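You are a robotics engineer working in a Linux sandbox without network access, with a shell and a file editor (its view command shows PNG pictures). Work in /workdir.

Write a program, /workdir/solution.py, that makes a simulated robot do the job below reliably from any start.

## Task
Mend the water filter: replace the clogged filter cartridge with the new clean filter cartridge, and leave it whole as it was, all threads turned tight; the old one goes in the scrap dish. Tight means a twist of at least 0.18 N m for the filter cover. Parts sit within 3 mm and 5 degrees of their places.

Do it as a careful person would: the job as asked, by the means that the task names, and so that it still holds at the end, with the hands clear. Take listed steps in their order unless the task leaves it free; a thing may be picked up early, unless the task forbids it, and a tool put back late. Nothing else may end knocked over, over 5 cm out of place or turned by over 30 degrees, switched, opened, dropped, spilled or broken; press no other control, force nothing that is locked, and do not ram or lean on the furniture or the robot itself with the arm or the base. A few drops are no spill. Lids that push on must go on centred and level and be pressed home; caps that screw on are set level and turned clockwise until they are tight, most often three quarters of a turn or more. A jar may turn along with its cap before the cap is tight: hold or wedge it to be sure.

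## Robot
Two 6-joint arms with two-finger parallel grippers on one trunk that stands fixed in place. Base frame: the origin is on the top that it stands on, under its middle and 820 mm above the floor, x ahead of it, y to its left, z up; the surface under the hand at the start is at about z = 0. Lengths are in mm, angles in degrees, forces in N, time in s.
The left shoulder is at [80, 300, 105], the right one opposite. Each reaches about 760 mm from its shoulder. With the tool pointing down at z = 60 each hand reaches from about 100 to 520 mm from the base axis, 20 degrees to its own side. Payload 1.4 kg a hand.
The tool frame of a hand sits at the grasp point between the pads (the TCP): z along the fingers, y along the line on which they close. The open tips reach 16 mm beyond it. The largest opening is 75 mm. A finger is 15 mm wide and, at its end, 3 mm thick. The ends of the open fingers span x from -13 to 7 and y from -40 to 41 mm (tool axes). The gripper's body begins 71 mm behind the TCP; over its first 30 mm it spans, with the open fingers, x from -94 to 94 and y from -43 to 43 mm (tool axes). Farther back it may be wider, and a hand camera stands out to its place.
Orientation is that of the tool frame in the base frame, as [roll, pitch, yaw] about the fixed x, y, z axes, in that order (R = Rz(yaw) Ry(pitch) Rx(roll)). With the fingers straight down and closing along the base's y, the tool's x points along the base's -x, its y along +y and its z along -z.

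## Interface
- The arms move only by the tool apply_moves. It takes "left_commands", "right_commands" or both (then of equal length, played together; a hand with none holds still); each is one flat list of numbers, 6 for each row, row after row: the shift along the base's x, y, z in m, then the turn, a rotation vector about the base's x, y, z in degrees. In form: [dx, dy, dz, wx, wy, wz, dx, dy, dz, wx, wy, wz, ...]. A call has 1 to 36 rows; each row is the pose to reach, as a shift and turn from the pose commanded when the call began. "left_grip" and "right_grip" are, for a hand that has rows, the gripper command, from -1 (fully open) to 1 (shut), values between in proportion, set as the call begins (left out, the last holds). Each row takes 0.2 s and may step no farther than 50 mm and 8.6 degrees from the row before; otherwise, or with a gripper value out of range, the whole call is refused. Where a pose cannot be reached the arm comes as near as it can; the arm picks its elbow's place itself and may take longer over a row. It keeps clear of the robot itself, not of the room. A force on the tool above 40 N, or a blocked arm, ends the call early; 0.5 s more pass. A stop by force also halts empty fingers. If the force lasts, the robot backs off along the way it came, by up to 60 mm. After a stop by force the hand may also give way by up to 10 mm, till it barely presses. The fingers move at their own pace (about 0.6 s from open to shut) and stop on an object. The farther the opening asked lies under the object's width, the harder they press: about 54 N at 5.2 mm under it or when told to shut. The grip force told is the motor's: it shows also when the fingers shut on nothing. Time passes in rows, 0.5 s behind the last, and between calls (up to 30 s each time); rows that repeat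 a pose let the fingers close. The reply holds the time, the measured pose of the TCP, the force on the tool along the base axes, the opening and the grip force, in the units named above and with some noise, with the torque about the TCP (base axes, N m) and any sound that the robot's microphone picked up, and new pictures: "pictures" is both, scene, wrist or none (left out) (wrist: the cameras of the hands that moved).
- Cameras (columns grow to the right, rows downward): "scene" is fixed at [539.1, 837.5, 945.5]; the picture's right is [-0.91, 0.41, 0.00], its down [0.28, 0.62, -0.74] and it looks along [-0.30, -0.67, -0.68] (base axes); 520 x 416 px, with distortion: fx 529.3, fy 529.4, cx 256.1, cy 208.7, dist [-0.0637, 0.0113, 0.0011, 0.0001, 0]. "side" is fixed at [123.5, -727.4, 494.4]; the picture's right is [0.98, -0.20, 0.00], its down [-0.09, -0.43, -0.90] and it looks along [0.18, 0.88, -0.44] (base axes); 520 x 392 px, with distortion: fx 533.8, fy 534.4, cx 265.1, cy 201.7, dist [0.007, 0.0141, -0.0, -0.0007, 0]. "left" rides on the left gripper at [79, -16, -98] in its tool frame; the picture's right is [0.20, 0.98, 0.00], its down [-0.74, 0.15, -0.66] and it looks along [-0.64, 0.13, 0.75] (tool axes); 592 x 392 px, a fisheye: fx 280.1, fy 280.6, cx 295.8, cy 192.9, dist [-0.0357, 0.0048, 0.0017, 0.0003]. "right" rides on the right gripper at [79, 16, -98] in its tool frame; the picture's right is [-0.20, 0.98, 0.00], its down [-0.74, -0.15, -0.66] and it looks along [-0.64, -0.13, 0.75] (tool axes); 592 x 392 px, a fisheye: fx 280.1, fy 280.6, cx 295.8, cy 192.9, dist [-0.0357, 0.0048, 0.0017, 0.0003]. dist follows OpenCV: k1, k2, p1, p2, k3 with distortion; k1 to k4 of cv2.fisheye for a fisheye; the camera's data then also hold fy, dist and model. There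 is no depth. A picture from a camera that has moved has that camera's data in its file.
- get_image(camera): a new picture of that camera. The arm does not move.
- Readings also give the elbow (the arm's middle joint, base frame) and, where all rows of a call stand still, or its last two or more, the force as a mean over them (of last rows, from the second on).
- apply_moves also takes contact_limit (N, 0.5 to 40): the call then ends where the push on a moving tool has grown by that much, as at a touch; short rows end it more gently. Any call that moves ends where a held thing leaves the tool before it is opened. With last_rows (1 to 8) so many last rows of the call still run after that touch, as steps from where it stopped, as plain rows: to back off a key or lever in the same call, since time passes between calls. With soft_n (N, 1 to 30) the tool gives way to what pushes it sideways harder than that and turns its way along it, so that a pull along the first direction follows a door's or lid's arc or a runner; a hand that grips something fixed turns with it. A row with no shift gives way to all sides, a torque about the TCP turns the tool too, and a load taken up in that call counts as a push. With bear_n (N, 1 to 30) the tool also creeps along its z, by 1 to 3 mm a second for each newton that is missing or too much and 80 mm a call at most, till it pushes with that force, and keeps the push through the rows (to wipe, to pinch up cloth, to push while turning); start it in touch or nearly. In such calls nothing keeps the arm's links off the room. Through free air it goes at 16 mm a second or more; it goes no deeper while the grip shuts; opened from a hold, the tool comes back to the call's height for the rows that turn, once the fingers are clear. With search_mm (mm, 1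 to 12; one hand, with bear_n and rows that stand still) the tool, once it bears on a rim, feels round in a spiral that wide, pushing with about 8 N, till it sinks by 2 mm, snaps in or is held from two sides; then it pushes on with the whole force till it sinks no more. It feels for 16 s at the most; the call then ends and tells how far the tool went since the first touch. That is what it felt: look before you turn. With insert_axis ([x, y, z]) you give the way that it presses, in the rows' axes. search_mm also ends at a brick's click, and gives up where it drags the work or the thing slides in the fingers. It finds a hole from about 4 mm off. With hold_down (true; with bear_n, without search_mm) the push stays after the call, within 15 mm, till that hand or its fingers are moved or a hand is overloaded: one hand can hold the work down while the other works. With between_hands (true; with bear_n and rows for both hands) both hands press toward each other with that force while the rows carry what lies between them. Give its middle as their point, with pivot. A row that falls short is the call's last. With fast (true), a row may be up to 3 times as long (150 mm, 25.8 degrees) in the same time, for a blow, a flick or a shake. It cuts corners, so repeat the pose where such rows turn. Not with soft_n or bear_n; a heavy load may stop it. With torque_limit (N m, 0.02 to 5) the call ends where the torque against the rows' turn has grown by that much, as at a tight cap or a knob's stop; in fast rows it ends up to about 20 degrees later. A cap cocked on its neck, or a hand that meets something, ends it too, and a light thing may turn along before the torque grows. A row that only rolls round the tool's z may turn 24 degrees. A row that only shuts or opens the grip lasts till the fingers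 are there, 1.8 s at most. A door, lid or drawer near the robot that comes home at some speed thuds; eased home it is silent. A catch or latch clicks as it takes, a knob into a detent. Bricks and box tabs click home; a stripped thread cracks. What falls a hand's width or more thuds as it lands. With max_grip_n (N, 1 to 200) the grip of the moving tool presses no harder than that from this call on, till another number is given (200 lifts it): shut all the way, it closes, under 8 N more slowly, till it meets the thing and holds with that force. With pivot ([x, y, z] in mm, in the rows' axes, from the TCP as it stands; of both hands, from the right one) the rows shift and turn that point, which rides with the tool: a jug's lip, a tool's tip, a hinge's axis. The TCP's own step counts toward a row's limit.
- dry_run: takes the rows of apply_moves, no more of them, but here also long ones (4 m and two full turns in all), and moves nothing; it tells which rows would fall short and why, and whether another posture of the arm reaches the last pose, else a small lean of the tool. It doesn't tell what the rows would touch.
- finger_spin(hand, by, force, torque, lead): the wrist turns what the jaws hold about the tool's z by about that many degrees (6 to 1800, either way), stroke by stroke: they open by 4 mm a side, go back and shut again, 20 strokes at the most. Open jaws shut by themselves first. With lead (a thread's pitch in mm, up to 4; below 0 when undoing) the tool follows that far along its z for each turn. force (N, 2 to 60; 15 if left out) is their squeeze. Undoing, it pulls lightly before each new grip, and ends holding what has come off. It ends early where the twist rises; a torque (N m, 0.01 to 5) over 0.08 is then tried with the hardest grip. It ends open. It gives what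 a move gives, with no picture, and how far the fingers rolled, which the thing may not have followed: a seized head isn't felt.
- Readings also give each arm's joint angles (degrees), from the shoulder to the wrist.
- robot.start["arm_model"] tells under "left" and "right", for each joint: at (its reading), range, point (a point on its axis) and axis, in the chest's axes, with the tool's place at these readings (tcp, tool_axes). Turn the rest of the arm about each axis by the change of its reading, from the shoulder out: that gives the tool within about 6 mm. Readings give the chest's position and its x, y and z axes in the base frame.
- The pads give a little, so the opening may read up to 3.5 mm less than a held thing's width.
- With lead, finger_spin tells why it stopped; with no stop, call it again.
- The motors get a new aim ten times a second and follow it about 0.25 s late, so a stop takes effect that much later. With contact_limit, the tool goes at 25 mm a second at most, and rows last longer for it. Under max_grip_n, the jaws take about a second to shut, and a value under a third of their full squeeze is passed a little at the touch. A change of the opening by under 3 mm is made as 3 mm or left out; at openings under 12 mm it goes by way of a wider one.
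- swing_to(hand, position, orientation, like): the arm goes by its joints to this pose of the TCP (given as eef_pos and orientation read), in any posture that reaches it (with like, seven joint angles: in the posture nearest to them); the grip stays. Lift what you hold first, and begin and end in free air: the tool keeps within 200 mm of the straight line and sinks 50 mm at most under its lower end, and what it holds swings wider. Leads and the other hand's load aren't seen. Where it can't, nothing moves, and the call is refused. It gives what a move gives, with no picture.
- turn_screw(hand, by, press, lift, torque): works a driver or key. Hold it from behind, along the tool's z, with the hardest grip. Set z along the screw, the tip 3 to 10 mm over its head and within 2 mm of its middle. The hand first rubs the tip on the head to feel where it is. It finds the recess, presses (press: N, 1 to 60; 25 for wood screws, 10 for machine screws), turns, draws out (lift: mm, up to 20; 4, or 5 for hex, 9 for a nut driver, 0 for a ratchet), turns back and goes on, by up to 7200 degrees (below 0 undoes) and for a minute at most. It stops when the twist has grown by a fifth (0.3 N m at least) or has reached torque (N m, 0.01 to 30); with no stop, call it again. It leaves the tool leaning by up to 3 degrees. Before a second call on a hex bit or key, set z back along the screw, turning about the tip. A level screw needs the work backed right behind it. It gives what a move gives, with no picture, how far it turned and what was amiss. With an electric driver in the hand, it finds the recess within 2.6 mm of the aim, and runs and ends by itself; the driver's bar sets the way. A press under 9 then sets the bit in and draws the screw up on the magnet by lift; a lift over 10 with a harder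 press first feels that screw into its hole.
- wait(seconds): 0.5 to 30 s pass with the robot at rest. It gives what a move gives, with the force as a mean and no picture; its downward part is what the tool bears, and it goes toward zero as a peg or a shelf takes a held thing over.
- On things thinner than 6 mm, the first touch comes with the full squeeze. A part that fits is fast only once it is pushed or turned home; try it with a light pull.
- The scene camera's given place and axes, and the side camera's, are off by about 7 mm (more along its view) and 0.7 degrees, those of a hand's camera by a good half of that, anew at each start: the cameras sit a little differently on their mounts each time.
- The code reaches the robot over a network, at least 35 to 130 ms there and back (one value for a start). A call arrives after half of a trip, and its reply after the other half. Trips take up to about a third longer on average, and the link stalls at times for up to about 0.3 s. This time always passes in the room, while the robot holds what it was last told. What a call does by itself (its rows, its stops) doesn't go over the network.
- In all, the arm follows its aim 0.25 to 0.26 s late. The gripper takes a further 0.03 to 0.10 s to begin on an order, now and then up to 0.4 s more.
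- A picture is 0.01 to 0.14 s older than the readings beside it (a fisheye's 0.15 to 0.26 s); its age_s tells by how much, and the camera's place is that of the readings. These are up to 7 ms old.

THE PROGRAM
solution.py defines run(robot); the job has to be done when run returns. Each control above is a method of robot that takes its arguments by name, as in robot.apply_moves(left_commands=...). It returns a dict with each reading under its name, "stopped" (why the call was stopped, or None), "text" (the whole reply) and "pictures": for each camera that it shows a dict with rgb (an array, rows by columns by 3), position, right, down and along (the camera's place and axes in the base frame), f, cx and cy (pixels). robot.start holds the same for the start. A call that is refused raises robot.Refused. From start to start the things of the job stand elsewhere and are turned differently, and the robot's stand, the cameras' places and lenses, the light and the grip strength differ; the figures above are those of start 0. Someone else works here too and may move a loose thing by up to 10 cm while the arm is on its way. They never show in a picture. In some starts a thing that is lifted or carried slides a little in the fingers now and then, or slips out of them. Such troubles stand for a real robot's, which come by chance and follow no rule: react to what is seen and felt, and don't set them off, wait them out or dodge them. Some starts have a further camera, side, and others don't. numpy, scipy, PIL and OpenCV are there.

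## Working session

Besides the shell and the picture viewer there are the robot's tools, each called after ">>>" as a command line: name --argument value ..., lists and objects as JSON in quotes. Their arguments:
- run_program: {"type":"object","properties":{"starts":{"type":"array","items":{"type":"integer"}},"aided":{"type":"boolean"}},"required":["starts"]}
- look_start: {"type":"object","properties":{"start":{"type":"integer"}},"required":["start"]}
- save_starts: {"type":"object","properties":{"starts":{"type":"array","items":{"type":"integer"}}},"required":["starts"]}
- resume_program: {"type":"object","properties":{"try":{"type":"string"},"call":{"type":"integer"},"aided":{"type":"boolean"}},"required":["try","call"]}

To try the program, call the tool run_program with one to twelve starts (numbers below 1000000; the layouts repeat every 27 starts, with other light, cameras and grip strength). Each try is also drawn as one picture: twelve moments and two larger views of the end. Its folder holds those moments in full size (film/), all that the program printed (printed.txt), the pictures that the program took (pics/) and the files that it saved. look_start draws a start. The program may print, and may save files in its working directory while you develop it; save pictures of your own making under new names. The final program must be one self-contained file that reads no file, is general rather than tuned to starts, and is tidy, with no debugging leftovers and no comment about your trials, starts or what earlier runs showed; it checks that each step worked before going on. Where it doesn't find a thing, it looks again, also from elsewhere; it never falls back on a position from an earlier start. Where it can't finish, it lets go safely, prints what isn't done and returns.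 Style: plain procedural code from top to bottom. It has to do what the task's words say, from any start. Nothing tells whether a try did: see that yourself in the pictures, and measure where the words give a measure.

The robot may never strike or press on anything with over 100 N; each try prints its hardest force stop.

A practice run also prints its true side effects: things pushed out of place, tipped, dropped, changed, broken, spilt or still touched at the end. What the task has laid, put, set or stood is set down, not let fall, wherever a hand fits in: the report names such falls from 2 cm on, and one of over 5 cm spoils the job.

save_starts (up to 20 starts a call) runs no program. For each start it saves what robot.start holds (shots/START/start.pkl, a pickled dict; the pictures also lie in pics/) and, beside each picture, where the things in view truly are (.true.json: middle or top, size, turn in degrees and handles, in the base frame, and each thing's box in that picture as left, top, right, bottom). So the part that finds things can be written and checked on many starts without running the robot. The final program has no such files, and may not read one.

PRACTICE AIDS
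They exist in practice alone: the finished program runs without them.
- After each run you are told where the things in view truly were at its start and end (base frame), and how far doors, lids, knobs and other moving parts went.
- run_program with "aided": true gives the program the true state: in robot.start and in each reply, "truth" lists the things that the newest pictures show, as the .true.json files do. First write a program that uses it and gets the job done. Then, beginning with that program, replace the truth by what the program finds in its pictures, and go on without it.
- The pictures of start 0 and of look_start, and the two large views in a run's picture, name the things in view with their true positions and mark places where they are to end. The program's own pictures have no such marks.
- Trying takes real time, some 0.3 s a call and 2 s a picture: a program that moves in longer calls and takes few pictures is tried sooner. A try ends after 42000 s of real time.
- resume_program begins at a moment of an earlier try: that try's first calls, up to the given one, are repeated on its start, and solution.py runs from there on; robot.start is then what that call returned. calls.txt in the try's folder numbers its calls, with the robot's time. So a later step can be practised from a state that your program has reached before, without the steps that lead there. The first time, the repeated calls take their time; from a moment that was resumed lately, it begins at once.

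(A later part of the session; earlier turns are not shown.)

```bash
cd /workdir && cat src/1_head.py src/5_parts.py
```

```text
"""Replace the cartridge of the water filter with the right hand.

The cover is unscrewed and stood aside, the gasket and the strainer are taken off the old cartridge, the cartridges are
swapped, and everything goes back in the reverse order. All places come from the hand's camera.

Lengths are in mm and angles in degrees. Poses are 4 x 4 matrices. Unless said otherwise they are given in the board's
frame: origin on the table under the filter's axis, z up, y along the board towards the end that carries the dish.
"""
import cv2
import numpy as np
from numpy.linalg import inv, norm
from scipy.ndimage import gaussian_filter, gaussian_filter1d, map_coordinates
from scipy.spatial.transform import Rotation

# The work board: mat (x from, x to, y from, y to), socket block (half x, half y, top) and pegs (x, y, radius, top).
MAT = (-99.2, 88.8, -197.9, 340.7)
MAT_Z = 12.0
BLOCK = (39.3, 43.3, 22.7)
PEGS = ((-25.1, -163.8, 15.0, 29.0), (-77.3, -93.5, 9.0, 29.0))
DISH_HALF, DISH_FLOOR, DISH_TOP = 55.0, 16.0, 32.0

# The filter: its housing, the top of the stub of a cartridge in it, the shut cover's height, and the thread.
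HOUSING_RADIUS, HOUSING_TOP, STUB_TOP = 29.0, 64.0, 106.0
SHUT_Z, THREAD_PITCH = 49.0, 3.0

# One stroke of the wrist on the cover, and the twist in N m that is surely over 0.18 despite the joints' friction.
STROKE, TIGHT_TWIST = 160.0, 0.5

# The parts, each with its origin in the middle of its underside.
#   radius, length: its round body; neck, height: the radius and the top of what stands out above that
#   shape: the corners (radius, height) that it can rest on
#   seat, entry: its height on the filter's axis, and that of what it must slip over or into on its way there
#   play: how far off its seat it may seem when it sits there; aside: where on the mat it is stood by choice
#   tips, depth, pitch, force: the fingertips' height on it, the length that they grip, their lean and their squeeze
#   slant: the most pitch at which the hand can stand it on the mat; rocks: the most lean from which it rights itself
#   face: the ring by which it is sought (colour, inner radius, outer radius, height)
#   rims: round edges (radius, below 0 for a hole's; height; which half shows); walls: (radius, from, to)
#   marks: circles of a known colour (colour, radius, height, whether on a wall); sure: the least share of edges seen
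CARTRIDGE = dict(radius=21.0, length=60.0, neck=4.5, height=76.0, shape=((21.0, 0.0), (21.0, 60.0), (4.5, 76.0)),
                 seat=30.0, entry=HOUSING_TOP, play=3.0, aside=(45, -110),
                 tips=41.0, depth=19.0, force=30, slant=52, rocks=23,
                 rims=((20.7, 59.7, "both"), (20.7, 52.5, "near"), (4.3, 76.0, "far"), (20.8, 0.0, "near")),
                 walls=((4.5, 61.0, 75.0), (20.5, 2.0, 50.0)), sure=0.45)
DISC = dict(neck=0.0, entry=STUB_TOP, play=2.3, pitch=5, slant=32, rocks=60, walls=())
PARTS = {
    "cover": dict(radius=32.0, length=60.0, neck=18.5, height=78.0, shape=((32.0, 0.0), (32.0, 55.0), (17.5, 78.0)),
                  seat=58.0, entry=HOUSING_TOP, play=3.5, aside=(-35, -105),
                  tips=30.0, depth=20.0, pitch=10, force=200, slant=52, rocks=23,
                  face=("not mat", 0, 32, 56), rims=((-5.0, 78.0, "both"), (32.0, 0.0, "near"), (-29.0, 0.0, "both")),
                  walls=((32.0, 2.0, 50.0),), sure=0.45,
                  marks=(("not white", 2.5, 78, False), ("not mat", 25, 58, False), ("not black", 11, 78, False),
                         ("not brown", 32, 25, True))),
    "gasket": dict(DISC, radius=12.5, length=5.0, height=5.0, shape=((12.5, 0.0), (12.5, 5.0)),
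                   seat=99.0, aside=(-58, 78), tips=0.5, depth=4.0, force=6, face=("red", 6.5, 12.5, 5),
                   rims=((12.5, 5.0, "far"), (12.5, 0.0, "near"), (-5.5, 5.0, "near")),
                   sure=0.55, marks=(("red", 9, 3.5, False),)),
    "strainer": dict(DISC, radius=21.0, length=9.0, height=9.0, shape=((21.0, 0.0), (21.0, 9.0)),
                     seat=90.0, aside=(-50, 135), tips=2.5, depth=6.0, force=15, face=("white", 17, 21, 7),
                     rims=((21.2, 9.0, "far"), (21.2, 0.0, "near"), (-19.0, 9.0, "near"), (-5.3, 9.0, "near")),
                     sure=0.67, marks=(("white", 20, 9, False), ("not red", 10, 12, False))),
    "old cartridge": dict(CARTRIDGE, pitch=35, face=("brown", 0, 17, 25),
                          marks=(("tan", 13, 60, False), ("tan", 21, 56, True), ("tan", 2, 69, True),
                                 ("tan", 21, 44, True), ("dark", 21, 44, True))),
    "new cartridge": dict(CARTRIDGE, pitch=5, face=("blue", 0, 21, 60),
                          marks=(("blue", 13, 60, False), ("blue", 21, 56, True), ("blue", 2, 69, True),
                                 ("not blue", 21, 44, True))),
}
STACK = ["new cartridge", "strainer", "gasket", "cover"]

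# The gripper: how far the fingertips lie beyond the TCP, the widest opening, the room it should have, and its fingers.
TIP, FULL_GAP, ROOM = 16.0, 75.0, 10.0
JOINTS = [0, 1, 3, 4, 5, 6]
FINGERS = (((7, -20, -43), (7, -14.7, -31), (7, -6, -2), (7, -2.7, 14.5), (7, 0, 15), (-4.5, 0, 15), (-20, 0, -3),
            (-34.7, 0, -22), (-44, 0, -37), (-55, -10, -71), (7, -30, -71)),
           ((7, 30, -71), (-50, 10, -71), (-37, 0, -40), (-26.4, 0, -25.3), (-16.3, 0, -3.4), (-3.2, 0, 13.7),
            (7, 0, 14.5), (7, 2.5, 14.7), (7, 5.8, -2.9), (7, 11, -20), (7, 20, -43)))

# Turns of the hand away from its easiest direction, in the order of choice, and the most that it leans on a part.
YAW_CHOICES = np.array(sorted(range(96, -97, -12), key=abs))
MOST_PITCH = 55

# The span in x and in y over which things are sought, and places to look over it from (x, y, turn of the hand).
SURROUNDINGS = ((-260, 160), (-280, 400))
STATIONS = ((-40, -30, 0), (-20, 120, 0), (-30, -160, -30), (70, -20, 30), (-130, -10, 10), (-130, -100, -20))

ARM = {}
EYE = {}
WORK = {}


class Trouble(Exception):
    """A step did not work and could not be put right."""


class Slipped(Exception):
    """The held part has left the fingers."""


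# ---------------------------------------------------------------- poses

def shift(x=0.0, y=0.0, z=0.0):
    pose = np.eye(4)
    pose[:3, 3] = x, y, z
    return pose


def turn(x=0.0, y=0.0, z=0.0):
    pose = np.eye(4)
    pose[:3, :3] = cv2.Rodrigues(np.radians(np.array([x, y, z], float)))[0]
    return pose


def twist(six):
    return shift(*six[:3]) @ turn(*six[3:6])


def rotation_vector(matrix):
    return Rotation.from_matrix(matrix[:3, :3]).as_rotvec(degrees=True)


def carry_points(pose, points):
    return np.asarray(points, float) @ pose[:3, :3].T + pose[:3, 3]


def blend(first, last, share):
    """The pose that lies this share of the way from first to last."""
    pose = turn(*share * rotation_vector(last[:3, :3] @ first[:3, :3].T)) @ first
    pose[:3, 3] = first[:3, 3] + share * (last[:3, 3] - first[:3, 3])
    return pose


def lean_of(pose):
    return np.degrees(np.arccos(np.clip(pose[2, 2], -1, 1)))


def wrap(angle, period=360.0):
    return (angle + period / 2) % period - period / 2


# ---------------------------------------------------------------- finding the parts

def out_of_housing(points):
    return (norm(points[:, :2], axis=1) > HOUSING_RADIUS - 3) | (points[:, 2] > HOUSING_TOP + 6)


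def part_outline(name, pose, camera):
    """The edges of a part that the camera can see, in the part's frame."""
    part, edges = PARTS[name], []
    *eye, eye_height = carry_points(inv(pose), camera[:3, 3])
    for radius, z, half in part["rims"]:
        points = circle(abs(radius), z, int(1.6 * abs(radius)) + 20)[::1 if radius * (eye_height - z) > 0 else -1]
        near = (points[0, :, :2] * (eye - points[0, :, :2])).sum(axis=1) > 0
        if radius < 0 and (eye_height < z) == (z > 0):
            continue
        if eye_height < z:
            half = "near" if z else "both"
        edges.append(points if half == "both" else points[:, near == (half == "near")])
    for radius, low, high in part["walls"]:
        for side in (-1, 1) if norm(eye) > 1.2 * radius else ():
            angle = np.arctan2(eye[1], eye[0]) + side * np.arccos(radius / norm(eye))
            ends = [(radius * np.cos(angle), radius * np.sin(angle), z) for z in (low, high)]
            edges.append(strokes(ends[::-side], 3.5))
    if name == "cover":
        top = circle(part["neck"], part["height"], 6)[0]
        for first, last in zip(top, np.roll(top, -1, axis=0)):
            middle, down = (first + last)[:2] / 2, [0, 0, part["length"] - part["height"]]
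            facing = middle @ (eye - middle) > 0.15 * norm(middle) * norm(eye - middle)
            if facing or eye_height > part["height"]:
                edges.append(strokes([first, last, last + down, first + down, first][:5 if facing else 2], 2.5))
    edges = np.concatenate(edges, axis=1)
    if eye_height < part["length"]:
        above = np.maximum(edges[0, :, 2:] - part["length"], 0)
        passing = edges[0, :, :2] + (eye - edges[0, :, :2]) * above / (above + part["length"] - eye_height)
        edges = edges[:, (norm(passing, axis=1) > part["radius"] - 2) | (edges[0, :, 2] == 0)]
    return edges[:, out_of_housing(carry_points(pose, edges[0]))]


def colour_match(view, name, pose, steps):
    """How well the colours of a part's marks show, by the worst and the mean of them, for each shift of its pose."""
    eye, shares = carry_points(inv(pose), view["camera"][:3, 3]), []
    for colour, radius, z, on_wall in PARTS[name]["marks"]:
        points = circle(radius, z, 16)[0]
        if PARTS[name]["neck"]:
            normals = points * [1, 1, 0] / radius if on_wall else [0, 0, 1]
            points = points[(normals * (eye - points)).sum(axis=1) > 0.25 * norm(eye - points, axis=1)]
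        points = carry_points(pose, points)
        if out_of_housing(points).any():
            pixels = to_pixels(view["camera"], points[out_of_housing(points)] + steps[:, None])
            clear = sample(view["clear"], pixels)
            shares.append(((sample(view[colour], pixels) * clear).sum(axis=1) + 0.1) / (clear.sum(axis=1) + 0.25))
    return (np.min(shares, axis=0) + np.mean(shares, axis=0)) / 2 if shares else np.zeros(len(steps))


def merit_of(found):
    return found[1]


def grid(x, y, z, step):
    """Shifts of up to so much either way."""
    return np.mgrid[-x:x + 0.01:step, -y:y + 0.01:step, -z:z + 0.01:step].reshape(3, -1).T


def guesses_for(views, name, poses, steps):
    """These poses, each shifted by the step that best suits a part's edges and colours, the likeliest first."""
    found = []
    for pose in poses:
        scores = np.zeros(len(steps))
        for view in views:
            points = carry_points(pose, part_outline(name, pose, view["camera"])[0])
            edges = sample(view["contrast"], to_pixels(view["camera"], points + steps[:, None]))
            scores += edges.sum(axis=1) / (len(points) + 1) + 0.25 * colour_match(view, name, pose, steps)
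        found.append((shift(*steps[scores.argmax()]) @ pose, scores.max()))
    return [pose for pose, _ in sorted(found, key=merit_of, reverse=True)]


def fit_part(view, name, pose, spread, frame=None):
    """Fit a part that may be off by spread: three shifts and three turns in a frame.

    Gives its pose, and a merit that is above 0 if this is the part."""
    part, frame = PARTS[name], shift(*pose[:3, 3]) if frame is None else frame
    outline = part_outline(name, pose, view["camera"])

    def placed(values):
        return frame @ twist(values) @ inv(frame) @ pose

    def draw(values):
        return to_pixels(view["camera"], carry_points(placed(values), outline))

    colour, clear = view[part["face"][0]], view["clear"]
    looks = [(0.4 * clear, clear), (0.6 * colour * clear, (1 - colour) * clear)]
    values, _, good = fit_outline(view, looks, draw, np.zeros(6), np.diag(np.square(spread) + 1e-6), (4, 3, 2))
    share = good.sum() / max((sample(clear, draw(values)[0]) > 0.5).sum(), 0.6 * len(good), 20)
    colours = colour_match(view, name, placed(values), np.zeros((1, 3)))[0]
    view["debug"] = share, colours
    return placed(values), min(share - part["sure"], 5 * (colours - 0.5))


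def matches(view, colour, z, inside, outside):
    """Places on a level where a colour fills the pattern inside and not the one outside, the likeliest first."""
    half = len(inside) // 2
    xs, ys = (np.arange(low - 2 * half, high + 2 * half, 2.0) for low, high in SURROUNDINGS)
    table = top_view(view["camera"], (2 * view[colour] - 1) * view["open"], z, xs, ys)
    filled, around, shown = (cv2.matchTemplate(np.float32(image), np.float32(pattern / pattern.sum()), cv2.TM_CCORR)
                             for image, pattern in ((table, inside), (table, outside), (table > 0.1, inside)))
    scores, found = (filled - around) / 2 * (shown > 0.15), []
    while len(found) < 5 and scores.max() > 0.3:
        row, column = np.unravel_index(scores.argmax(), scores.shape)
        found.append((xs[row + half], ys[column + half]))
        scores[max(row - 8, 0):row + 9, max(column - 8, 0):column + 9] = -1
    return found


def spot_dish(view):
    """Note the dish's place, if it shows for the first time or from well above."""
    half, (*eye, eye_height) = int(DISH_HALF / 2) + 10, view["camera"][:3, 3]
    square = 2 * np.abs(np.mgrid[-half:half + 1, -half:half + 1]).max(axis=0)
    found = matches(view, "yellow", DISH_TOP - 8, square < DISH_HALF, square > DISH_HALF + 4)
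    if found and ("dish" not in WORK or norm(np.subtract(found[0], eye)) < 1.5 * (eye_height - DISH_TOP + 8)):
        WORK["dish"] = np.array(found[0])


def ground(x, y):
    """The height of what a thing would stand on at a place."""
    if np.hypot(x, y) < HOUSING_RADIUS + 8:
        return HOUSING_TOP
    if abs(x) < BLOCK[0] and abs(y) < BLOCK[1]:
        return BLOCK[2]
    if "dish" in WORK and np.abs(WORK["dish"] - (x, y)).max() < DISH_HALF:
        return DISH_FLOOR
    return MAT_Z if MAT[0] - 6 < x < MAT[1] + 6 and MAT[2] - 6 < y < MAT[3] + 6 else 0.0


def spot_at(view, name, pose, rise=0.0):
    """Seek a part within some mm of a pose, and up to about rise off its height. Gives its pose and merit."""
    yaws = range(-30, 30, 6) if name == "cover" else (0,)
    guess = guesses_for([view], name, [pose @ turn(z=yaw) for yaw in yaws], grid(8, 8, 0, 0.8))[0]
    return fit_part(view, name, guess, [2, 2, rise, 0.5, 0.5, 5 * (name == "cover")])


def spot_standing(view, name, levels):
    """Seek a part that stands upright on one of these levels. Gives its pose or None."""
    colour, inner, outer, height = PARTS[name]["face"]
    half = int(PARTS[name]["radius"] / 2) + 6
    radius = 2 * np.hypot(*np.mgrid[-half:half + 1, -half:half + 1])
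    inside, outside = (radius >= inner) & (radius <= outer), np.abs(radius - PARTS[name]["radius"] - 6.5) < 3.5
    best = (None, 0.1)
    for level in levels:
        for x, y in matches(view, colour, level + height, inside, outside):
            if ground(x, y) == level:
                best = max(best, spot_at(view, name, shift(x, y, level)), key=merit_of)
    return best[0]


def middle_of(name, pose):
    return pose @ shift(z=PARTS[name]["length"] / 2)


def lowest(name, pose):
    """The height of a part's lowest point."""
    return pose[2, 3] + min(along * pose[2, 2] - radius * norm(pose[:2, 2]) for radius, along in PARTS[name]["shape"])


def spot_loose(views, name, guesses):
    """Fit a part, free to lean, from each of these guesses. Gives its best pose, and its merit in the two best views.

    A view tells its distance only roughly, so if it is near the ground, it is moved onto it along the line of sight."""
    spread, fits = [4, 4, 4, 8, 8, 8 * (name == "cover")], []
    for pose in guesses:
        merits = []
        for view in views * 2:
            pose, merit = fit_part(view, name, pose, spread, middle_of(name, pose))
            merits.append(merit)
        fits.append((pose, np.mean(sorted(merits[len(views):])[-2:])))
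    pose, merit = max(fits, key=merit_of)
    middle = middle_of(name, pose)[:3, 3]
    sight, height = middle - views[-1]["camera"][:3, 3], lowest(name, pose) - min(ground(*middle[:2]), MAT_Z)
    if height < 2.5:
        pose = shift(*-sight * height / sight[2]) @ pose
    return pose, merit - 0.1 if height > -8 else -1.0


def spot_around(view, name, pose):
    """Seek a part that may be some mm and some degrees off a pose in any direction."""
    middle = middle_of(name, pose)
    poses = [middle @ turn(*by) @ inv(middle) @ pose for by in grid(10, 10, 20 * (name == "cover"), 10)]
    return spot_loose([view], name, guesses_for([view], name, poses, grid(8, 8, 8, 2))[:8])


def spot_fallen(views, name, point):
    """Seek a part whose middle is near a point, however it is turned."""
    has_neck, underside, poses = PARTS[name]["neck"] > 0, shift(z=-PARTS[name]["length"] / 2), []
    for lean in range(0, 181 if has_neck else 91, 10):
        for heading in np.linspace(0, 360, int(35 * np.sin(np.radians(lean))) + 1, endpoint=False):
            for spin in (0, 30) if name == "cover" else (0,):
                poses.append(shift(*point) @ turn(z=heading) @ turn(y=lean) @ turn(z=spin) @ underside)
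    guesses = [pose for view in views for pose in guesses_for([view], name, poses, grid(24, 24, 0, 2))[:20]]
    if has_neck:
        guesses += [middle_of(name, pose) @ turn(x=180) @ underside for pose in guesses]
    return spot_loose(views, name, guesses_for(views, name, guesses, grid(10, 10, 16, 2)))


def changes_in(view, before, name):
    """Map where a view differs from an earlier one from that place, but for soft shadows and the other parts."""
    target = carry_points(view["camera"], (0, 0, 250))
    drift = to_pixels(view["camera"], target) - to_pixels(before["camera"], target)
    earlier = cv2.warpAffine(before["rgb"], np.c_[np.eye(2), drift], view["clear"].shape[::-1], borderValue=(1, 1, 1))
    ratio = cv2.GaussianBlur(np.log(view["rgb"] / earlier), (0, 0), 1.0)
    ratio -= np.median(ratio[view["clear"] > 0], axis=0)
    changed = ramp(np.ptp(ratio, axis=2) + 0.3 * np.abs(ratio.mean(axis=2)), 0.12, 0.28)
    changed = cv2.morphologyEx(changed, cv2.MORPH_OPEN, np.ones((4, 4)))
    changed = changed * (0.7 + 1.5 * view[PARTS[name]["face"][0]]) - 0.3
    for other, pose in [*before["at"].items(), *(each for each in WORK["at"].items() if each[0] != name)]:
        cv2.fillConvexPoly(changed, silhouette(view["camera"], other, pose), 0)
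    return changed * view["clear"]


def changed_places(views, name):
    """The points where a part would best explain what has changed in the stations' views, the likeliest first."""
    size, step, found = PARTS[name]["radius"], 3.0, []
    xs, ys = (np.arange(low, high, step) for low, high in SURROUNDINGS)
    z = MAT_Z + min(size, PARTS[name]["length"])
    votes = sum(top_view(view["camera"], changes_in(view, before, name), z, xs, ys)
                for view, before in zip(views, WORK["before"]))
    votes = gaussian_filter(votes, 0.6 * size / step)
    while len(found) < 5 and votes.max() > 0:
        row, column = np.unravel_index(votes.argmax(), votes.shape)
        found.append((xs[row], ys[column], z))
        votes[np.hypot(xs[:, None] - xs[row], ys - ys[column]) < size + 20] = 0
    return found
```

```bash
cd /workdir && cat src/2_arm.py src/3_eye.py src/4_moves.py
```

```text
# ---------------------------------------------------------------- the arm, in its own readings

def set_up_arm(robot):
    model = robot.start["arm_model"]["right"]
    chest = np.array(robot.start["chest position"])
    axes = np.array(model["axis"])[JOINTS]
    left, _, right = np.linalg.svd(np.array(model["tool_axes"]).T)
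    tool = shift(*(np.array(model["tcp"]) + chest))
    tool[:3, :3] = left @ right
    ARM.clear()
    ARM.update(at=np.array(model["at"])[JOINTS], range=np.array(model["range"])[JOINTS], tool=tool,
               axes=axes / norm(axes, axis=1)[:, None], points=np.array(model["point"])[JOINTS] + chest,
               lag=np.array([0.4, 1.2, 0.95, 0.8, 0.8, 0.65]), lead=np.zeros(3))
    ARM["range"][2, 0] = max(ARM["range"][2, 0], 35.0)
    take_readings(robot.start)
    ARM["command"] = ARM["joints"].copy()


def forward(joints, slopes=False):
    """The tool's pose in the base frame, and if asked its change for each degree of each joint."""
    pose, axes, points = np.eye(4), [], []
    for axis, point, angle in zip(ARM["axes"], ARM["points"], joints - ARM["at"]):
        axes.append(pose[:3, :3] @ axis)
        points.append(pose[:3, :3] @ point + pose[:3, 3])
        link = turn(*axis * angle)
        link[:3, 3] = point - link[:3, :3] @ point
        pose = pose @ link
    pose = pose @ ARM["tool"]
    if not slopes:
        return pose
    return pose, np.vstack([np.radians(np.cross(axes, pose[:3, 3] - np.array(points))).T, np.array(axes).T])


def inverse(pose, joints):
    """The joint angles near the given ones that bring the tool to a pose of the base frame, or None."""
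    joints = np.array(joints, float)
    for _ in range(40):
        now, slopes = forward(joints, True)
        error = np.r_[pose[:3, 3] - now[:3, 3], rotation_vector(pose[:3, :3] @ now[:3, :3].T)]
        if norm(error) < 0.005:
            return joints
        step = np.linalg.solve(slopes.T @ slopes + 1e-4 * np.eye(6), slopes.T @ error)
        joints += step * min(1.0, 20.0 / np.abs(step).max())
    return None


def take_readings(reply):
    pose = shift(*reply["right_eef_pos"])
    pose[:3, :3] = Rotation.from_euler("xyz", reply["right_orientation"], degrees=True).as_matrix()
    read = np.array(reply["right_joint angles"])[JOINTS]
    solved = inverse(pose, read)
    ARM.update(reply=reply, pose=pose, joints=read if solved is None else solved, gap=reply["right_finger_gap"])


def send(robot, commands, **options):
    """Play joint commands as rows. Tells whether all of them ran."""
    steps = [ARM["command"]]
    for command in commands:
        last = steps[-1]
        first, second = forward(last), forward(command)
        spin = rotation_vector(inv(first) @ second)
        count = int(max(norm(second[:3, 3] - first[:3, 3]) / 45, norm(spin) / 8)) + 1
        steps += [last + (command - last) * (k + 1) / count for k in range(count)]
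    steps = steps[1:]
    while steps:
        origin, rows = forward(ARM["command"]), []
        for command in steps[:36]:
            pose = forward(command)
            spin = rotation_vector(pose[:3, :3] @ origin[:3, :3].T)
            if norm(spin) > 170:
                break
            rows.append(np.r_[(pose[:3, 3] - origin[:3, 3]) / 1000, spin])
        reply = robot.apply_moves(right_commands=np.ravel(rows).tolist(), **options)
        take_readings(reply)
        ARM["command"], steps = np.array(steps[len(rows) - 1]), steps[len(rows):]
        if reply["stopped"] or "out of reach" in reply["text"]:
            ARM["command"] = ARM["joints"].copy()
            return False
    return True


def pause(robot):
    take_readings(robot.wait(seconds=0.5))


def follow(robot, path, free=True, **options):
    """Run the joints through a path, each led by as much as its friction holds it back. In free air, learn that lag."""
    track = np.vstack([ARM["joints"], path])
    ways = np.diff(track, axis=0)
    side = np.clip((ways + np.vstack([ways[1:], ways[-1:]])) / 0.1, -1, 1)
    last_way = track[-1] - track[-4]
    side[-2:] = np.clip(last_way / 0.1, -1, 1)
    shoulder_load = [min(-forward(joints, True)[1][2, 1], 7.7) / 6 for joints in path]
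    side[:, 1] *= shoulder_load
    done = send(robot, path + side * ARM["lag"], **options)
    lost = "left the tool" in ARM["reply"]["text"]
    pause(robot)
    if WORK["held"] and (lost or ARM["gap"] < 2 * PARTS[WORK["held"]]["radius"] - 8):
        raise Slipped
    if done and free:
        ARM["lag"] += 0.12 * (np.abs(last_way) > 0.3) * side[-1] * np.clip(track[-1] - ARM["joints"], -0.6, 0.6)
    return done


def eased(count):
    """Shares of a way for so many rows, with a gentle beginning and end."""
    share = np.arange(1, count + 1) / count
    return share - 0.6 * np.sin(2 * np.pi * share) / (2 * np.pi)


def set_gap(robot, gap, force=200):
    """Move the fingers, with the joints slack in the middle of their friction, and wait till they stand."""
    send(robot, [ARM["joints"]] * 3, right_grip=float(np.clip(1 - 2 * gap / FULL_GAP, -1, 1)), max_grip_n=force)
    for _ in range(8):
        before = ARM["gap"]
        pause(robot)
        if abs(ARM["gap"] - before) < 0.3:
            break


# ---------------------------------------------------------------- the hand's camera

def set_up_eye(robot):
    """Begin the estimate of 24 errors: the board's pose, the joints' zeros, the camera's mount and the joints' play."""
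    picture = robot.start["pictures"]["right"]
    left, _, right = np.linalg.svd(np.array([picture["right"], picture["down"], picture["along"]]).T)
    camera = shift(*picture["position"])
    camera[:3, :3] = left @ right
    spread = [15, 15, 1, 0.2, 0.2, 3] + [1.5] * 6 + [3, 3, 3, 0.6, 0.6, 0.6] + [0.2] * 6
    EYE.clear()
    EYE.update(lens=picture, mount=inv(ARM["pose"]) @ camera, board=np.eye(4), errors=np.zeros(24),
               doubt=np.diag(np.square(spread, dtype=float)), mat=np.array([115.0, 138.0, 138.0]))


def tool_pose(joints, errors=None):
    errors = EYE["errors"] if errors is None else errors
    return inv(EYE["board"] @ twist(errors[:6])) @ forward(joints + errors[6:12] + errors[18:])


def camera_mount(errors=None):
    return EYE["mount"] @ twist((EYE["errors"] if errors is None else errors)[12:18])


def to_pixels(camera, points):
    lens = EYE["lens"]
    x, y, z = np.moveaxis(carry_points(inv(camera), points), -1, 0)
    radius = np.hypot(x, y) + 1e-9
    angle = np.arctan2(radius, z)
    scale = angle * np.polyval(np.r_[lens["dist"][::-1], 1.0], angle ** 2) / radius
    return np.stack([lens["cx"] + lens["f"] * scale * x, lens["cy"] + lens["fy"] * scale * y], axis=-1)


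def sample(image, pixels):
    if image.ndim == 3:
        return np.stack([sample(image[..., k], pixels) for k in range(3)], axis=-1)
    return map_coordinates(image, [pixels[..., 1], pixels[..., 0]], order=1, mode="constant")


def ramp(value, low, high):
    return np.clip((value - low) / (high - low), 0.0, 1.0)


def strokes(corners, step):
    """Points along a chain of straight lines, each paired with one a little farther on."""
    corners, points = np.array(corners, float), []
    for first, last in zip(corners, corners[1:]):
        count = max(1, int(norm(last - first) / step))
        on = first + ((np.arange(count) + 0.5) / count)[:, None] * (last - first)
        points.append([on, on + 0.1 * (last - first) / norm(last - first)])
    return np.concatenate(points, axis=1)


def circle(radius, z, count=60):
    angles = -np.arange(count) * 2 * np.pi / count - np.array([[0.0], [0.01]])
    return np.stack([radius * np.cos(angles), radius * np.sin(angles), z + 0 * angles], axis=-1)


def finger_outlines(gap):
    """The two fingers' outlines in the tool frame, as the camera sees them."""
    return [np.array(corners) + [0, side * gap / 2, 0] for side, corners in zip((-1, 1), FINGERS)]


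def silhouette(camera, name, pose):
    """The corners of a patch of the picture that covers a part."""
    part = PARTS[name]
    rims = ((part["radius"], -2), (part["radius"], part["length"] + 4), (part["neck"], part["height"]))
    points = carry_points(pose, np.vstack([circle(radius + 3, z)[0] for radius, z in rims]))
    return cv2.convexHull(to_pixels(camera, points).round().astype(np.int32))


def mat_colours(view):
    """The colours that show where the mat is."""
    xs, ys = np.meshgrid(np.linspace(MAT[0] + 8, MAT[1] - 8, 24), np.linspace(MAT[2] + 8, MAT[3] - 8, 70))
    pixels = to_pixels(view["camera"], np.stack([xs, ys, MAT_Z + 0 * xs], axis=-1))
    return sample(view["raw"], pixels)[sample(view["open"], pixels) > 0.99] + 10


def colour_maps(view):
    """How much each pixel looks like each thing, with the mat as the measure of light and colour."""
    seen = mat_colours(view)
    tint = np.log(seen / EYE["mat"])
    seen = seen[(np.ptp(tint, axis=1) < 0.25) & (np.abs(tint[:, 1]) < 0.9)]
    if len(seen) > 40:
        EYE["mat"] = np.median(seen, axis=0)
    view["rgb"] = (view["raw"] + 10) / EYE["mat"]
    red, light, blue = np.moveaxis(np.log(view["rgb"]), -1, 0)
    red, blue = red - light, blue - light
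    mat = ramp(np.hypot(red, blue), 0.24, 0.14) * ramp(light, -1.0, -0.7) * ramp(light, 0.45, 0.3)
    maps = dict(mat=mat, dark=ramp(light, -0.3, -0.55), black=ramp(light, -1.2, -1.7),
                brown=ramp(light, -0.55, -0.85) * ramp(red, 0.3, 0.45) * ramp(red, 0.95, 0.8),
                wood=ramp(red - blue, 0.12, 0.28) * ramp(light, -0.6, -0.3),
                red=ramp(red + blue + 0.15 * light, 0.1, 0.28) * ramp(red, 0.4, 0.55),
                blue=ramp(blue - red, 0.15, 0.4),
                white=ramp(light + blue, -0.4, 0.1) * ramp(red - blue, 0.65, 0.45) * ramp(red + light / 5, 0.04, 0.11),
                tan=ramp(red - blue, 0.3, 0.5) * ramp(red, 1.2, 0.95),
                yellow=ramp(-blue - red, 0.35, 0.55) * ramp(red, -0.15, -0.05))
    maps.update({"not " + colour: 1 - share for colour, share in maps.items()})
    slope = np.hypot(*(norm(cv2.Sobel(view["rgb"], -1, *order), axis=2) for order in ((1, 0), (0, 1))))
    view.update(maps, contrast=cv2.GaussianBlur(np.sqrt(np.minimum(slope, 1.5)), (0, 0), 0.8) * view["clear"])


def take_view(robot):
    raw = robot.get_image(camera="right")["pictures"]["right"]["rgb"].astype(float)
    return make_view(raw)


def make_view(raw):
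    rows, columns = np.indices(raw.shape[:2])
    clear = (np.hypot(columns - EYE["lens"]["cx"], rows - EYE["lens"]["cy"]) < 288) & (rows < 305)
    clear = np.pad(clear[3:-3, 3:-3], 3).astype(np.uint8)
    for outline in finger_outlines(ARM["gap"]):
        corners = to_pixels(camera_mount(), strokes(outline, 3)[0]).round().astype(np.int32)
        cv2.fillPoly(clear, [corners], 0)
        cv2.polylines(clear, [corners], True, 0, 5)
    unhidden = clear.copy()
    if WORK.get("held"):
        cv2.fillConvexPoly(unhidden, silhouette(camera_mount(), WORK["held"], WORK["in hand"]), 0)
    view = dict(raw=raw, clear=clear.astype(float), open=unhidden.astype(float),
                camera=tool_pose(ARM["joints"]) @ camera_mount())
    colour_maps(view)
    return view


def find_edges(view, looks, outline, reach):
    """Seek across an outline for a step between looks, a list of pairs of maps for its inner and its outer side.

    Gives the edges, their normals, and which of them are good."""
    along = outline[1] - outline[0]
    normals = np.c_[along[:, 1], -along[:, 0]] / (norm(along, axis=1)[:, None] + 1e-12)
    steps = np.arange(-reach - 3, reach + 3.1, 0.5)
    line = outline[0][:, None] + steps[None, :, None] * normals[:, None]
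    slope = norm(gaussian_filter1d(sample(view["rgb"], line), 1.5, axis=1, order=1), axis=2)
    before, after = np.roll(slope, 1, axis=1), np.roll(slope, -1, axis=1)
    merit = sum(np.roll(sample(inner, line), 3, axis=1) * np.roll(sample(outer, line), -4, axis=1)
                for inner, outer in looks)
    merit *= (slope >= before) & (slope > after) & (np.abs(steps) <= reach)
    merit *= ramp(slope, 0.01, 0.08) * (1 - 0.4 * np.abs(steps) / reach)
    best = np.arange(len(line)), merit.argmax(axis=1)
    bend = np.minimum(before[best] - 2 * slope[best] + after[best], -1e-9)
    offsets = steps[best[1]] + 0.25 * np.clip((before[best] - after[best]) / bend, -1, 1)
    return outline[0] + offsets[:, None] * normals, normals, merit[best] > 0.12


def fit_outline(view, looks, draw, mean, doubt, reaches, noise=0.6):
    """Bring an outline onto the picture's edges. draw(values) gives its pixels; mean and doubt are the prior.

    Gives the values, their covariance, and which of the outline's points lie on an edge."""
    values, prior = np.array(mean, float), inv(doubt)
    for reach in reaches:
        edges, normals, good = find_edges(view, looks, draw(values), reach)
        for _ in range(3):
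            tries = values + np.vstack([np.zeros(len(values)), 0.01 * np.eye(len(values))])
            misses = np.array([((draw(each)[0] - edges) * normals).sum(axis=1) for each in tries])
            slopes = (misses[1:] - misses[0]) / 0.01
            weights = good / (1 + (misses[0] / (0.2 * reach)) ** 2) / max(noise, 0.15 * reach) ** 2
            information = prior + (slopes * weights) @ slopes.T
            values -= np.linalg.solve(information, slopes @ (weights * misses[0]) + prior @ (values - mean))
    return values, inv(information), good & (np.abs(misses[0]) < 1.0)


def top_view(camera, image, z, xs, ys):
    points = np.stack(np.meshgrid(xs, ys, [z], indexing="ij"), axis=-1)[:, :, 0]
    return sample(image, to_pixels(camera, points))


def fit_fingers(view):
    """Correct the camera's mount by where the fingers show. Tells whether both were seen well."""
    outlines = [strokes(outline, 1.0) for outline in finger_outlines(ARM["gap"])]
    outlines = [outline[:, outline[0, :, 2] > -22] for outline in outlines]
    points = np.concatenate(outlines, axis=1)
    errors, doubt, good = fit_outline(view, [(view["dark"], view["not dark"])],
                                      lambda errors: to_pixels(camera_mount(errors), points),
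                                      EYE["errors"], EYE["doubt"], (24, 16, 10, 5, 3, 2), noise=1.0)
    seen = min(part.mean() for part in np.split(good, [outlines[0].shape[1]])) > 0.6
    if seen:
        EYE.update(errors=errors, doubt=doubt)
    return seen


def board_outline(camera):
    """The borders of the mat: the board's rim, and the outline of the block as seen from the camera."""
    (x0, x1, y0, y1), (x, y, top) = MAT, BLOCK
    parts = [strokes([(x0, y0, MAT_Z), (x0, y1, MAT_Z), (x1, y1, MAT_Z), (x1, y0, MAT_Z), (x0, y0, MAT_Z)], 5)]
    corners = [(-x, -y), (x, -y), (x, y), (-x, y), (-x, -y)]
    facing = [camera[1, 3] < -y, camera[0, 3] > x, camera[1, 3] > y, camera[0, 3] < -x]
    for first, last, faces in zip(corners, corners[1:], facing):
        z = MAT_Z if faces else top
        parts.append(strokes([(*first, z), (*last, z)], 4))
    return np.concatenate(parts, axis=1)


def fit_board(view, reaches):
    """Correct the errors by where the mat's borders show. Tells whether enough of them was seen."""
    mean, doubt = EYE["errors"].copy(), EYE["doubt"].copy()
    mean[18:] = doubt[18:] = doubt[:, 18:] = 0
    doubt += np.diag(np.square([0.5, 0.5, 0.1, 0.03, 0.03, 0.1] + [0.02] * 6 + [0.0] * 6 + [0.2] * 6))
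    points = board_outline(view["camera"])
    points = points[:, sample(view["open"], to_pixels(view["camera"], points[0])) > 0.5]
    errors, doubt, good = fit_outline(
        view, [(view["mat"] * view["open"], view["wood"] * view["open"])],
        lambda errors: to_pixels(tool_pose(ARM["joints"], errors) @ camera_mount(errors), points),
        mean, doubt, reaches)
    view["share"] = good.sum(), len(good)
    if good.sum() < max(25, 0.3 * len(good)):
        return False
    EYE.update(errors=errors, doubt=doubt)
    view["camera"] = tool_pose(ARM["joints"]) @ camera_mount()
    return True


def find_board(view):
    """Search the table for the mat with its block. Tells whether it was found."""
    camera, step, best = forward(ARM["joints"]) @ camera_mount(), 4.0, (0.0, None)
    blueness = np.clip(np.log((view["raw"][..., 2] + 10) / (view["raw"][..., 0] + 10)) + 0.25, -0.25, 0.25)
    xs, ys = np.arange(MAT[0] - 20, MAT[1] + 20, step), np.arange(MAT[2] - 20, MAT[3] - 120, step)
    x, y = np.meshgrid(xs, ys, indexing="ij")
    pattern = np.where((x > MAT[0]) & (x < MAT[1]) & (y > MAT[2]), 1.0, -1.0)
    pattern[(np.abs(x) < BLOCK[0]) & (np.abs(y) < BLOCK[1])] = -1.0
    for yaw in range(-30, 31, 2):
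        table = top_view(turn(z=-yaw) @ camera, blueness * view["clear"], MAT_Z,
                         np.arange(-100, 700, step), np.arange(-600, 500, step))
        scores = cv2.matchTemplate(table.astype(np.float32), pattern.astype(np.float32), cv2.TM_CCOEFF_NORMED)
        row, column = np.unravel_index(scores.argmax(), scores.shape)
        if scores.max() > best[0]:
            best = scores.max(), turn(z=yaw) @ shift(row * step - 100 - xs[0], column * step - 600 - ys[0])
    view["score"] = best[0]
    if best[0] < 0.35:
        return False
    EYE["board"] = best[1]
    view["camera"] = tool_pose(ARM["joints"]) @ camera_mount()
    EYE["mat"] = np.median(np.vstack([mat_colours(view), EYE["mat"]]), axis=0)
    colour_maps(view)
    return fit_board(view, (16, 10, 6, 3, 2))


# ---------------------------------------------------------------- moves in the board's frame

def hand_pose(point, yaw, pitch):
    """The tool at a point, fingers down and leaning by pitch towards the direction yaw."""
    return shift(*point) @ turn(z=yaw) @ turn(y=180 - pitch)


def tool_now():
    return tool_pose(ARM["joints"])


def outward(point):
    """The direction from the arm's first joint to a point."""
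    way = np.array(point[:2]) - carry_points(inv(EYE["board"]), ARM["points"][0])[:2]
    return np.degrees(np.arctan2(way[1], way[0]))


def joints_for(pose, near=None):
    """The readings at which the tool truly has this pose, or None if it is out of reach."""
    errors = EYE["errors"]
    offsets = errors[6:12] + errors[18:]
    joints = inverse(EYE["board"] @ twist(errors[:6]) @ pose, (ARM["at"] if near is None else near) + offsets)
    if joints is None:
        return None
    joints -= offsets
    return joints if (joints > ARM["range"][:, 0] + 2.5).all() and (joints < ARM["range"][:, 1] - 2.5).all() else None


def within_reach(pose):
    """Whether the arm gets to a pose with some turn of the wrist to spare, clear of the mast and of both arms' feet."""
    joints, foot = joints_for(pose), ARM["points"][0, :2]
    tips, back, front = carry_points(EYE["board"] @ pose, [(0, 0, 0), (100, 0, -100), (-110, 0, -120)])[:, :2]
    clear = norm(tips - foot) > 170 and back[0] > 10 and norm(front - foot * [1, -1]) > 80
    return clear and joints is not None and abs(joints[5]) < ARM["range"][5, 1] - 8


def leaning_reach(pose, near):
    """Like joints_for, but the tool leans outward as far as it must to get there."""
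    place, yaw = shift(*pose[:3, 3]), outward(pose[:3, 3])
    for lean in range(60):
        joints = joints_for(place @ turn(z=yaw) @ turn(y=-lean) @ turn(z=-yaw) @ inv(place) @ pose, near)
        if joints is not None:
            return joints
    raise Trouble("a place is out of the arm's reach")


def shares_to(pose, step):
    """The rows' shares of the way to a pose, at about step mm a row."""
    way = inv(tool_now()) @ pose
    return eased(int(max(4, norm(way[:3, 3]) / step, 3 * norm(rotation_vector(way)) / step)) + 1)


def move(robot, pose, step=14.0, **options):
    """Go straight to a pose. Tells whether the move ran to its end."""
    first, path = tool_now(), [ARM["joints"]]
    for share in shares_to(pose, step):
        path.append(leaning_reach(blend(first, pose, share), path[-1]))
    return follow(robot, path[1:], **options)


def glide(robot, pose):
    """Go straight to a pose through free air. The hand turns the way that its joints allow, however far that is."""
    first, last, path = tool_now(), leaning_reach(pose, None), [ARM["joints"]]
    for share in shares_to(pose, 14.0):
        between = tool_pose(path[0] + share * (last - path[0]))
        between[:3, 3] = blend(first, pose, share)[:3, 3]
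        path.append(leaning_reach(between, path[-1]))
    follow(robot, path[1:])


def trim(robot, point, goal, across, up):
    """Bring a point of the tool to a goal, to within across and up, with the shoulder and two joints of the wrist.

    The joints stick and then jump, so one that is off draws back and comes again. The others stay put."""
    used, off = np.eye(6)[[1, 3, 4]], np.zeros(3, bool)
    for attempt in range(10):
        joints = ARM["joints"]
        now = carry_points(tool_pose(joints), point)
        slopes = np.array([carry_points(tool_pose(joints + each), point) - now for each in used])
        angles = np.linalg.solve(slopes.T, goal - now)
        ARM["lead"] = np.clip(ARM["lead"] + 0.3 * off * angles, -0.5, 0.5)
        off = np.abs(angles) * norm(slopes, axis=1) > np.array([up, across, across]) * (1 + 0.1 * attempt)
        say("   trim", now - goal, off, ARM["lead"])
        if not off.any():
            break
        aim = joints + (off * (angles + ARM["lead"])) @ used
        follow(robot, aim - np.outer([1, 1, 1, 0.6, 0.25, 0], (off * [0.6, 1.0, 0.8]) @ used), free=False)


def shoulder_turn(joints, depth):
    """The change of the joints that lowers the tool by depth with the shoulder alone."""
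    return np.eye(6)[1] * depth / -forward(joints, True)[1][2, 1]


def sink(robot, depth, **options):
    """Lower the tool with the shoulder alone, so that the other joints stay put."""
    path = ARM["joints"] + np.outer(eased(int(abs(depth) / 3) + 3), shoulder_turn(ARM["joints"], depth))
    follow(robot, path, free=False, **options)


def look(robot):
    """Take a picture and correct the hand's pose by it."""
    view = take_view(robot)
    view["placed"] = fit_board(view, (8, 4, 2)) or fit_board(view, (24, 14, 8, 4, 2))
    return view
```

```bash
cd /workdir && cat off.py dev.py e11.py final.py build.sh sm.sh; ls runs | tail -30
```

```text
# offline helpers
import pickle,glob,sys,time,os,json
import numpy as np,cv2
for f in sorted(glob.glob('/workdir/src/[0-9]_*.py')): exec(compile(open(f).read(),f,'exec'))
np.set_printoptions(precision=2,suppress=True,linewidth=170)
class Fake:
    def __init__(s,start): s.start=start
def begin(n):
    r=Fake(pickle.load(open(f'/workdir/shots/{n}/start.pkl','rb'))); set_up_arm(r); set_up_eye(r); return r
def old_view(f):
    d=pickle.load(open(f,'rb')); take_readings(d['r']); return make_view(d['pic']['rgb'].astype(float))
def canvas(view,sc=2):
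    return cv2.resize(np.clip(view['raw'],0,255).astype(np.uint8),None,fx=sc,fy=sc,interpolation=cv2.INTER_CUBIC)
def dots(im,px,col,sc=2,r=1):
    for p in np.reshape(px,(-1,2)):
        if np.all(np.abs(p)<3000): cv2.circle(im,tuple(int(round(((v+.5)*sc-.5)*8)) for v in p),r*8,col,-1,cv2.LINE_AA,3)
def sheet(L,cols,name='v'):
    H=max(l.shape[0] for l in L); W=max(l.shape[1] for l in L)
    L=[np.pad(l,((0,H-l.shape[0]),(0,W-l.shape[1]),(0,0))) for l in L]
    while len(L)%cols: L.append(L[0]*0)
    cv2.imwrite(f'/workdir/tmp/{name}.png',np.vstack([np.hstack(L[i:i+cols]) for i in range(0,len(L),cols)])[...,::-1])
def load(f):
    d=pickle.load(open(f,'rb')); ARM.clear(); ARM.update(d['ARM']); EYE.clear(); EYE.update(d['EYE'])
    if d.get('WORK') is not None and 'WORK' in globals(): WORK.clear(); WORK.update(d['WORK'])
    v=make_view(cv2.imdecode(d['png'],1).astype(float)); v['truth']=d['truth']; return v
def seen(f):
    v=load(f); v['placed']=fit_board(v,(8,4,2)) or fit_board(v,(24,14,8,4,2)); return v
def crop(v,name,pose,sc=3,half=55,txt=''):
    im=canvas(v,sc); o=part_outline(name,pose,v['camera'])[0]; px=to_pixels(v['camera'],carry_points(pose,o)); dots(im,px,(0,255,0),sc)
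    c=((px.max(0)+px.min(0))/2*sc).astype(int); h=int(half*sc); im=np.pad(im,((2*h,2*h),(2*h,2*h),(0,0)))[c[1]+h:c[1]+3*h,c[0]+h:c[0]+3*h].copy()
    cv2.putText(im,txt,(2,14),0,0.5,(255,0,255),1); return im
TN={'filter cover':'cover','clean filter cartridge':'new cartridge','clogged filter cartridge':'old cartridge','mesh strainer':'strainer','filter gasket':'gasket'}
def true_board(run):
    A={}
    for f in sorted(glob.glob(run+'/w*.pkl'))[:4]:
        for x in pickle.load(open(f,'rb'))['truth'] or []: A[x['name']]=np.array(x.get('centre',[0,0,0]),float)
    c,d=A['filter cover'],A['scrap dish']
    return shift(*c[:2])@turn(z=np.degrees(np.arctan2(*(d-c)[1::-1])-np.arctan2(272.1,-43)))
def truths(v,B):
    return {TN[x['name']]:(carry_points(inv(B),x['centre']),x) for x in v['truth'] or [] if x['name'] in TN}
import pickle, copy, sys, os
np.set_printoptions(precision=2,suppress=True,linewidth=170)
_take=take_view; _N=[0]; LOG=open('log.txt','w')
def say(*a):
    print(f"[{ARM['reply']['t']:.0f} c{_C[0]}]",*a,file=LOG); LOG.flush()
_C=[0]
def take_view(robot):
    g=robot.get_image(camera="right"); raw=g["pictures"]["right"]["rgb"]
    st=dict(png=cv2.imencode('.png',raw)[1],ARM={k:v for k,v in ARM.items() if k!='reply'},EYE={k:(v if k!='lens' else {a:b for a,b in v.items() if a!='rgb'}) for k,v in EYE.items()},truth=g.get('truth'),WORK={k:v for k,v in WORK.items() if k!='before'},call=_C[0])
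    pickle.dump(st,open(f'w{_N[0]:03d}.pkl','wb'))
    if len(WORK.get('before',[]))==len(STATIONS) and not os.path.exists('before.pkl'): pickle.dump(WORK['before'],open('before.pkl','wb'))
    t=[x for x in (g.get('truth') or []) if any(w in x['name'] for w in ('filter c','gasket','strainer','housing','scrap dish'))]
    B=inv(EYE['board']@twist(EYE['errors'][:6]))
    say('view',_N[0],'by',sys._getframe(3).f_code.co_name,'tool',tool_pose(ARM['joints'])[:3,3].round(1),'gap',ARM['gap'],*[f"{x['name'].replace('filter ','').replace(' cartridge','').replace('water ','')}:{[int(c) for c in x['centre']]}t{x.get('tilt')}" for x in t])
    _N[0]+=1
    return make_view(raw.astype(float))
class Spy:
    def __init__(s,r): s.r=r; s.start=r.start; s.Refused=r.Refused
    def __getattr__(s,n):
        f=getattr(s.r,n)
        def g(**k):
            _C[0]+=1; r=f(**k)
            for l in r['text'].split('\n'):
                if n!='get_image' and l.strip() and not l.startswith(('left_','right_','chest','t:','truth','picture','right joints allow')): say('TXT',n,l[:250])
            if r.get('stopped'): say('STOPPED',r['stopped'])
            return r
        return g
def _brief(x):
    if isinstance(x,np.ndarray) and x.shape==(4,4): return f"{x[:3,3].round(1)}r{rotation_vector(x).round(0)}"
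    if isinstance(x,tuple): return '('+' '.join(_brief(y) for y in x)+')'
    if isinstance(x,(float,np.floating)): return f'{x:.2f}'
    if isinstance(x,(dict,Spy)): return ''
    return str(x)
def _wrap(n,extra=None):
    f=globals().get(n)
    if f is None: return
    def g(*a,**k):
        r=f(*a,**k); say(n,*[_brief(x) for x in a if isinstance(x,str)],'->',_brief(r),*(extra(r) if extra else ())); return r
    globals()[n]=g
_wrap('spot'); _wrap('fit_fingers'); _wrap('spot_on_mat'); _wrap('spot_in_dish',lambda r:('dish',WORK['dish']))
_look=look
def look(robot):
    v=_look(robot)
    if not v['placed'] or v['share'][0]<50: say('BOARD',v['placed'],v['share'])
    return v
_run=run
def run(robot): _run(Spy(robot))
_follow=follow
def follow(robot,path,free=True,**o):
    q0=ARM['joints'].copy(); r=_follow(robot,path,free,**o); e=ARM['joints']-path[-1]
    say('  follow',len(path),'free' if free else 'PRESS','d',(path[-1]-q0).round(0),'e',e,'mm',(forward(ARM['joints'])-forward(path[-1]))[:3,3].round(1),'lag',ARM['lag']); return r
def restore(robot,f):
    d=pickle.load(open(f,'rb')); ARM.update(d['ARM']); EYE.update(d['EYE']); WORK.update(d['WORK']); WORK['before']=pickle.load(open(os.path.dirname(f)+'/before.pkl','rb')); ARM['reply']={'t':0}; take_readings(robot.wait(seconds=0.5))
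# practice only: extra gasket cycles and one off-centre drop before the cover goes on
import random, re
_rng=random.Random(int(re.search(r'start(\d+)',os.getcwd()).group(1))); _shut=shut_filter
def shut_filter(robot):
    for k in range(3):
        transfer(robot,'gasket','mat'); transfer(robot,'gasket','filter')
    try:
        pick_up(robot,'gasket'); move(robot,shift(z=24)@tool_now()); check_hold(robot); a=_rng.uniform(0,6.28); d=_rng.uniform(5,9)*np.array([np.cos(a),np.sin(a)])
        move(robot,plan_release((*d,113))); say('CHAOS drop gasket',held_pose()[:3,3])
    except Slipped: say('SLIPPED in cycle')
    let_go(robot); find_part(robot,'gasket'); say('FOUND gasket',whereabouts('gasket'),middle_of('gasket',WORK['at']['gasket'])[:3,3],round(lean_of(WORK['at']['gasket'])))
    if whereabouts('gasket')!='filter': transfer(robot,'gasket','filter')
    _shut(robot)
# builds the stripped solution.py
import glob,re,subprocess
s=''.join(open(f).read() for f in sorted(glob.glob('/workdir/src/[0-9]_*.py')))
s='\n'.join(l for l in s.split('\n') if not re.match(r'\s*(say\(|view\["(debug|share|score)"\] =)',l))
s=s.replace('''    return make_view(raw)


def make_view(raw):
''','')
s=s.replace('''    view["placed"] = fit_board(view, (8, 4, 2)) or fit_board(view, (24, 14, 8, 4, 2))
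''','''    if not fit_board(view, (8, 4, 2)):
        fit_board(view, (24, 14, 8, 4, 2))
''')
s=re.sub(r'\n+(# -{20})',r'\n\n\n\1',s).rstrip()+'\n'
open('/workdir/solution.py','w').write(s); compile(s,'s','exec')
print(len(s.split('\n')),'lines; longest',max(map(len,s.split('\n'))))
print(subprocess.run('python3 -m pyflakes /workdir/solution.py',shell=True,capture_output=True,text=True).stdout)
assert 'say(' not in s
#!/bin/bash
# build.sh [extra files...]: concatenates the parts
cd /workdir; cat src/[0-9]_*.py "$@" > solution.py; python3 -m py_compile solution.py
#!/bin/bash
# sm.sh run-number: one summary per start
for d in $(ls -d runs/$1_start* | sort -t t -k3 -n); do echo "== $d $(tail -1 $d/calls.txt | cut -d' ' -f1-3)"; grep -E "SLIPPED|TIGHT|TXT|BOARD False|NOTE" $d/log.txt | grep -v "left joints allow\|torque grew\|^\[1[0-9] c.*review new" | cut -c1-${2:-170}; grep -v "^$\|^Done" $d/printed.txt | tail -3 | cut -c1-200; done
036_start44
037_start3000
037_start3001
037_start3002
037_start3003
037_start3004
037_start3005
037_start3006
037_start3007
037_start3008
037_start3009
037_start3010
037_start3011
038_start3002
039_start3002
040_start3002
041_start3002
042_start3002
043_start3002
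044_start3002
045_start3012
045_start3013
045_start3014
045_start3015
045_start3016
045_start3017
045_start3018
045_start3019
045_start3020
045_start3021
```

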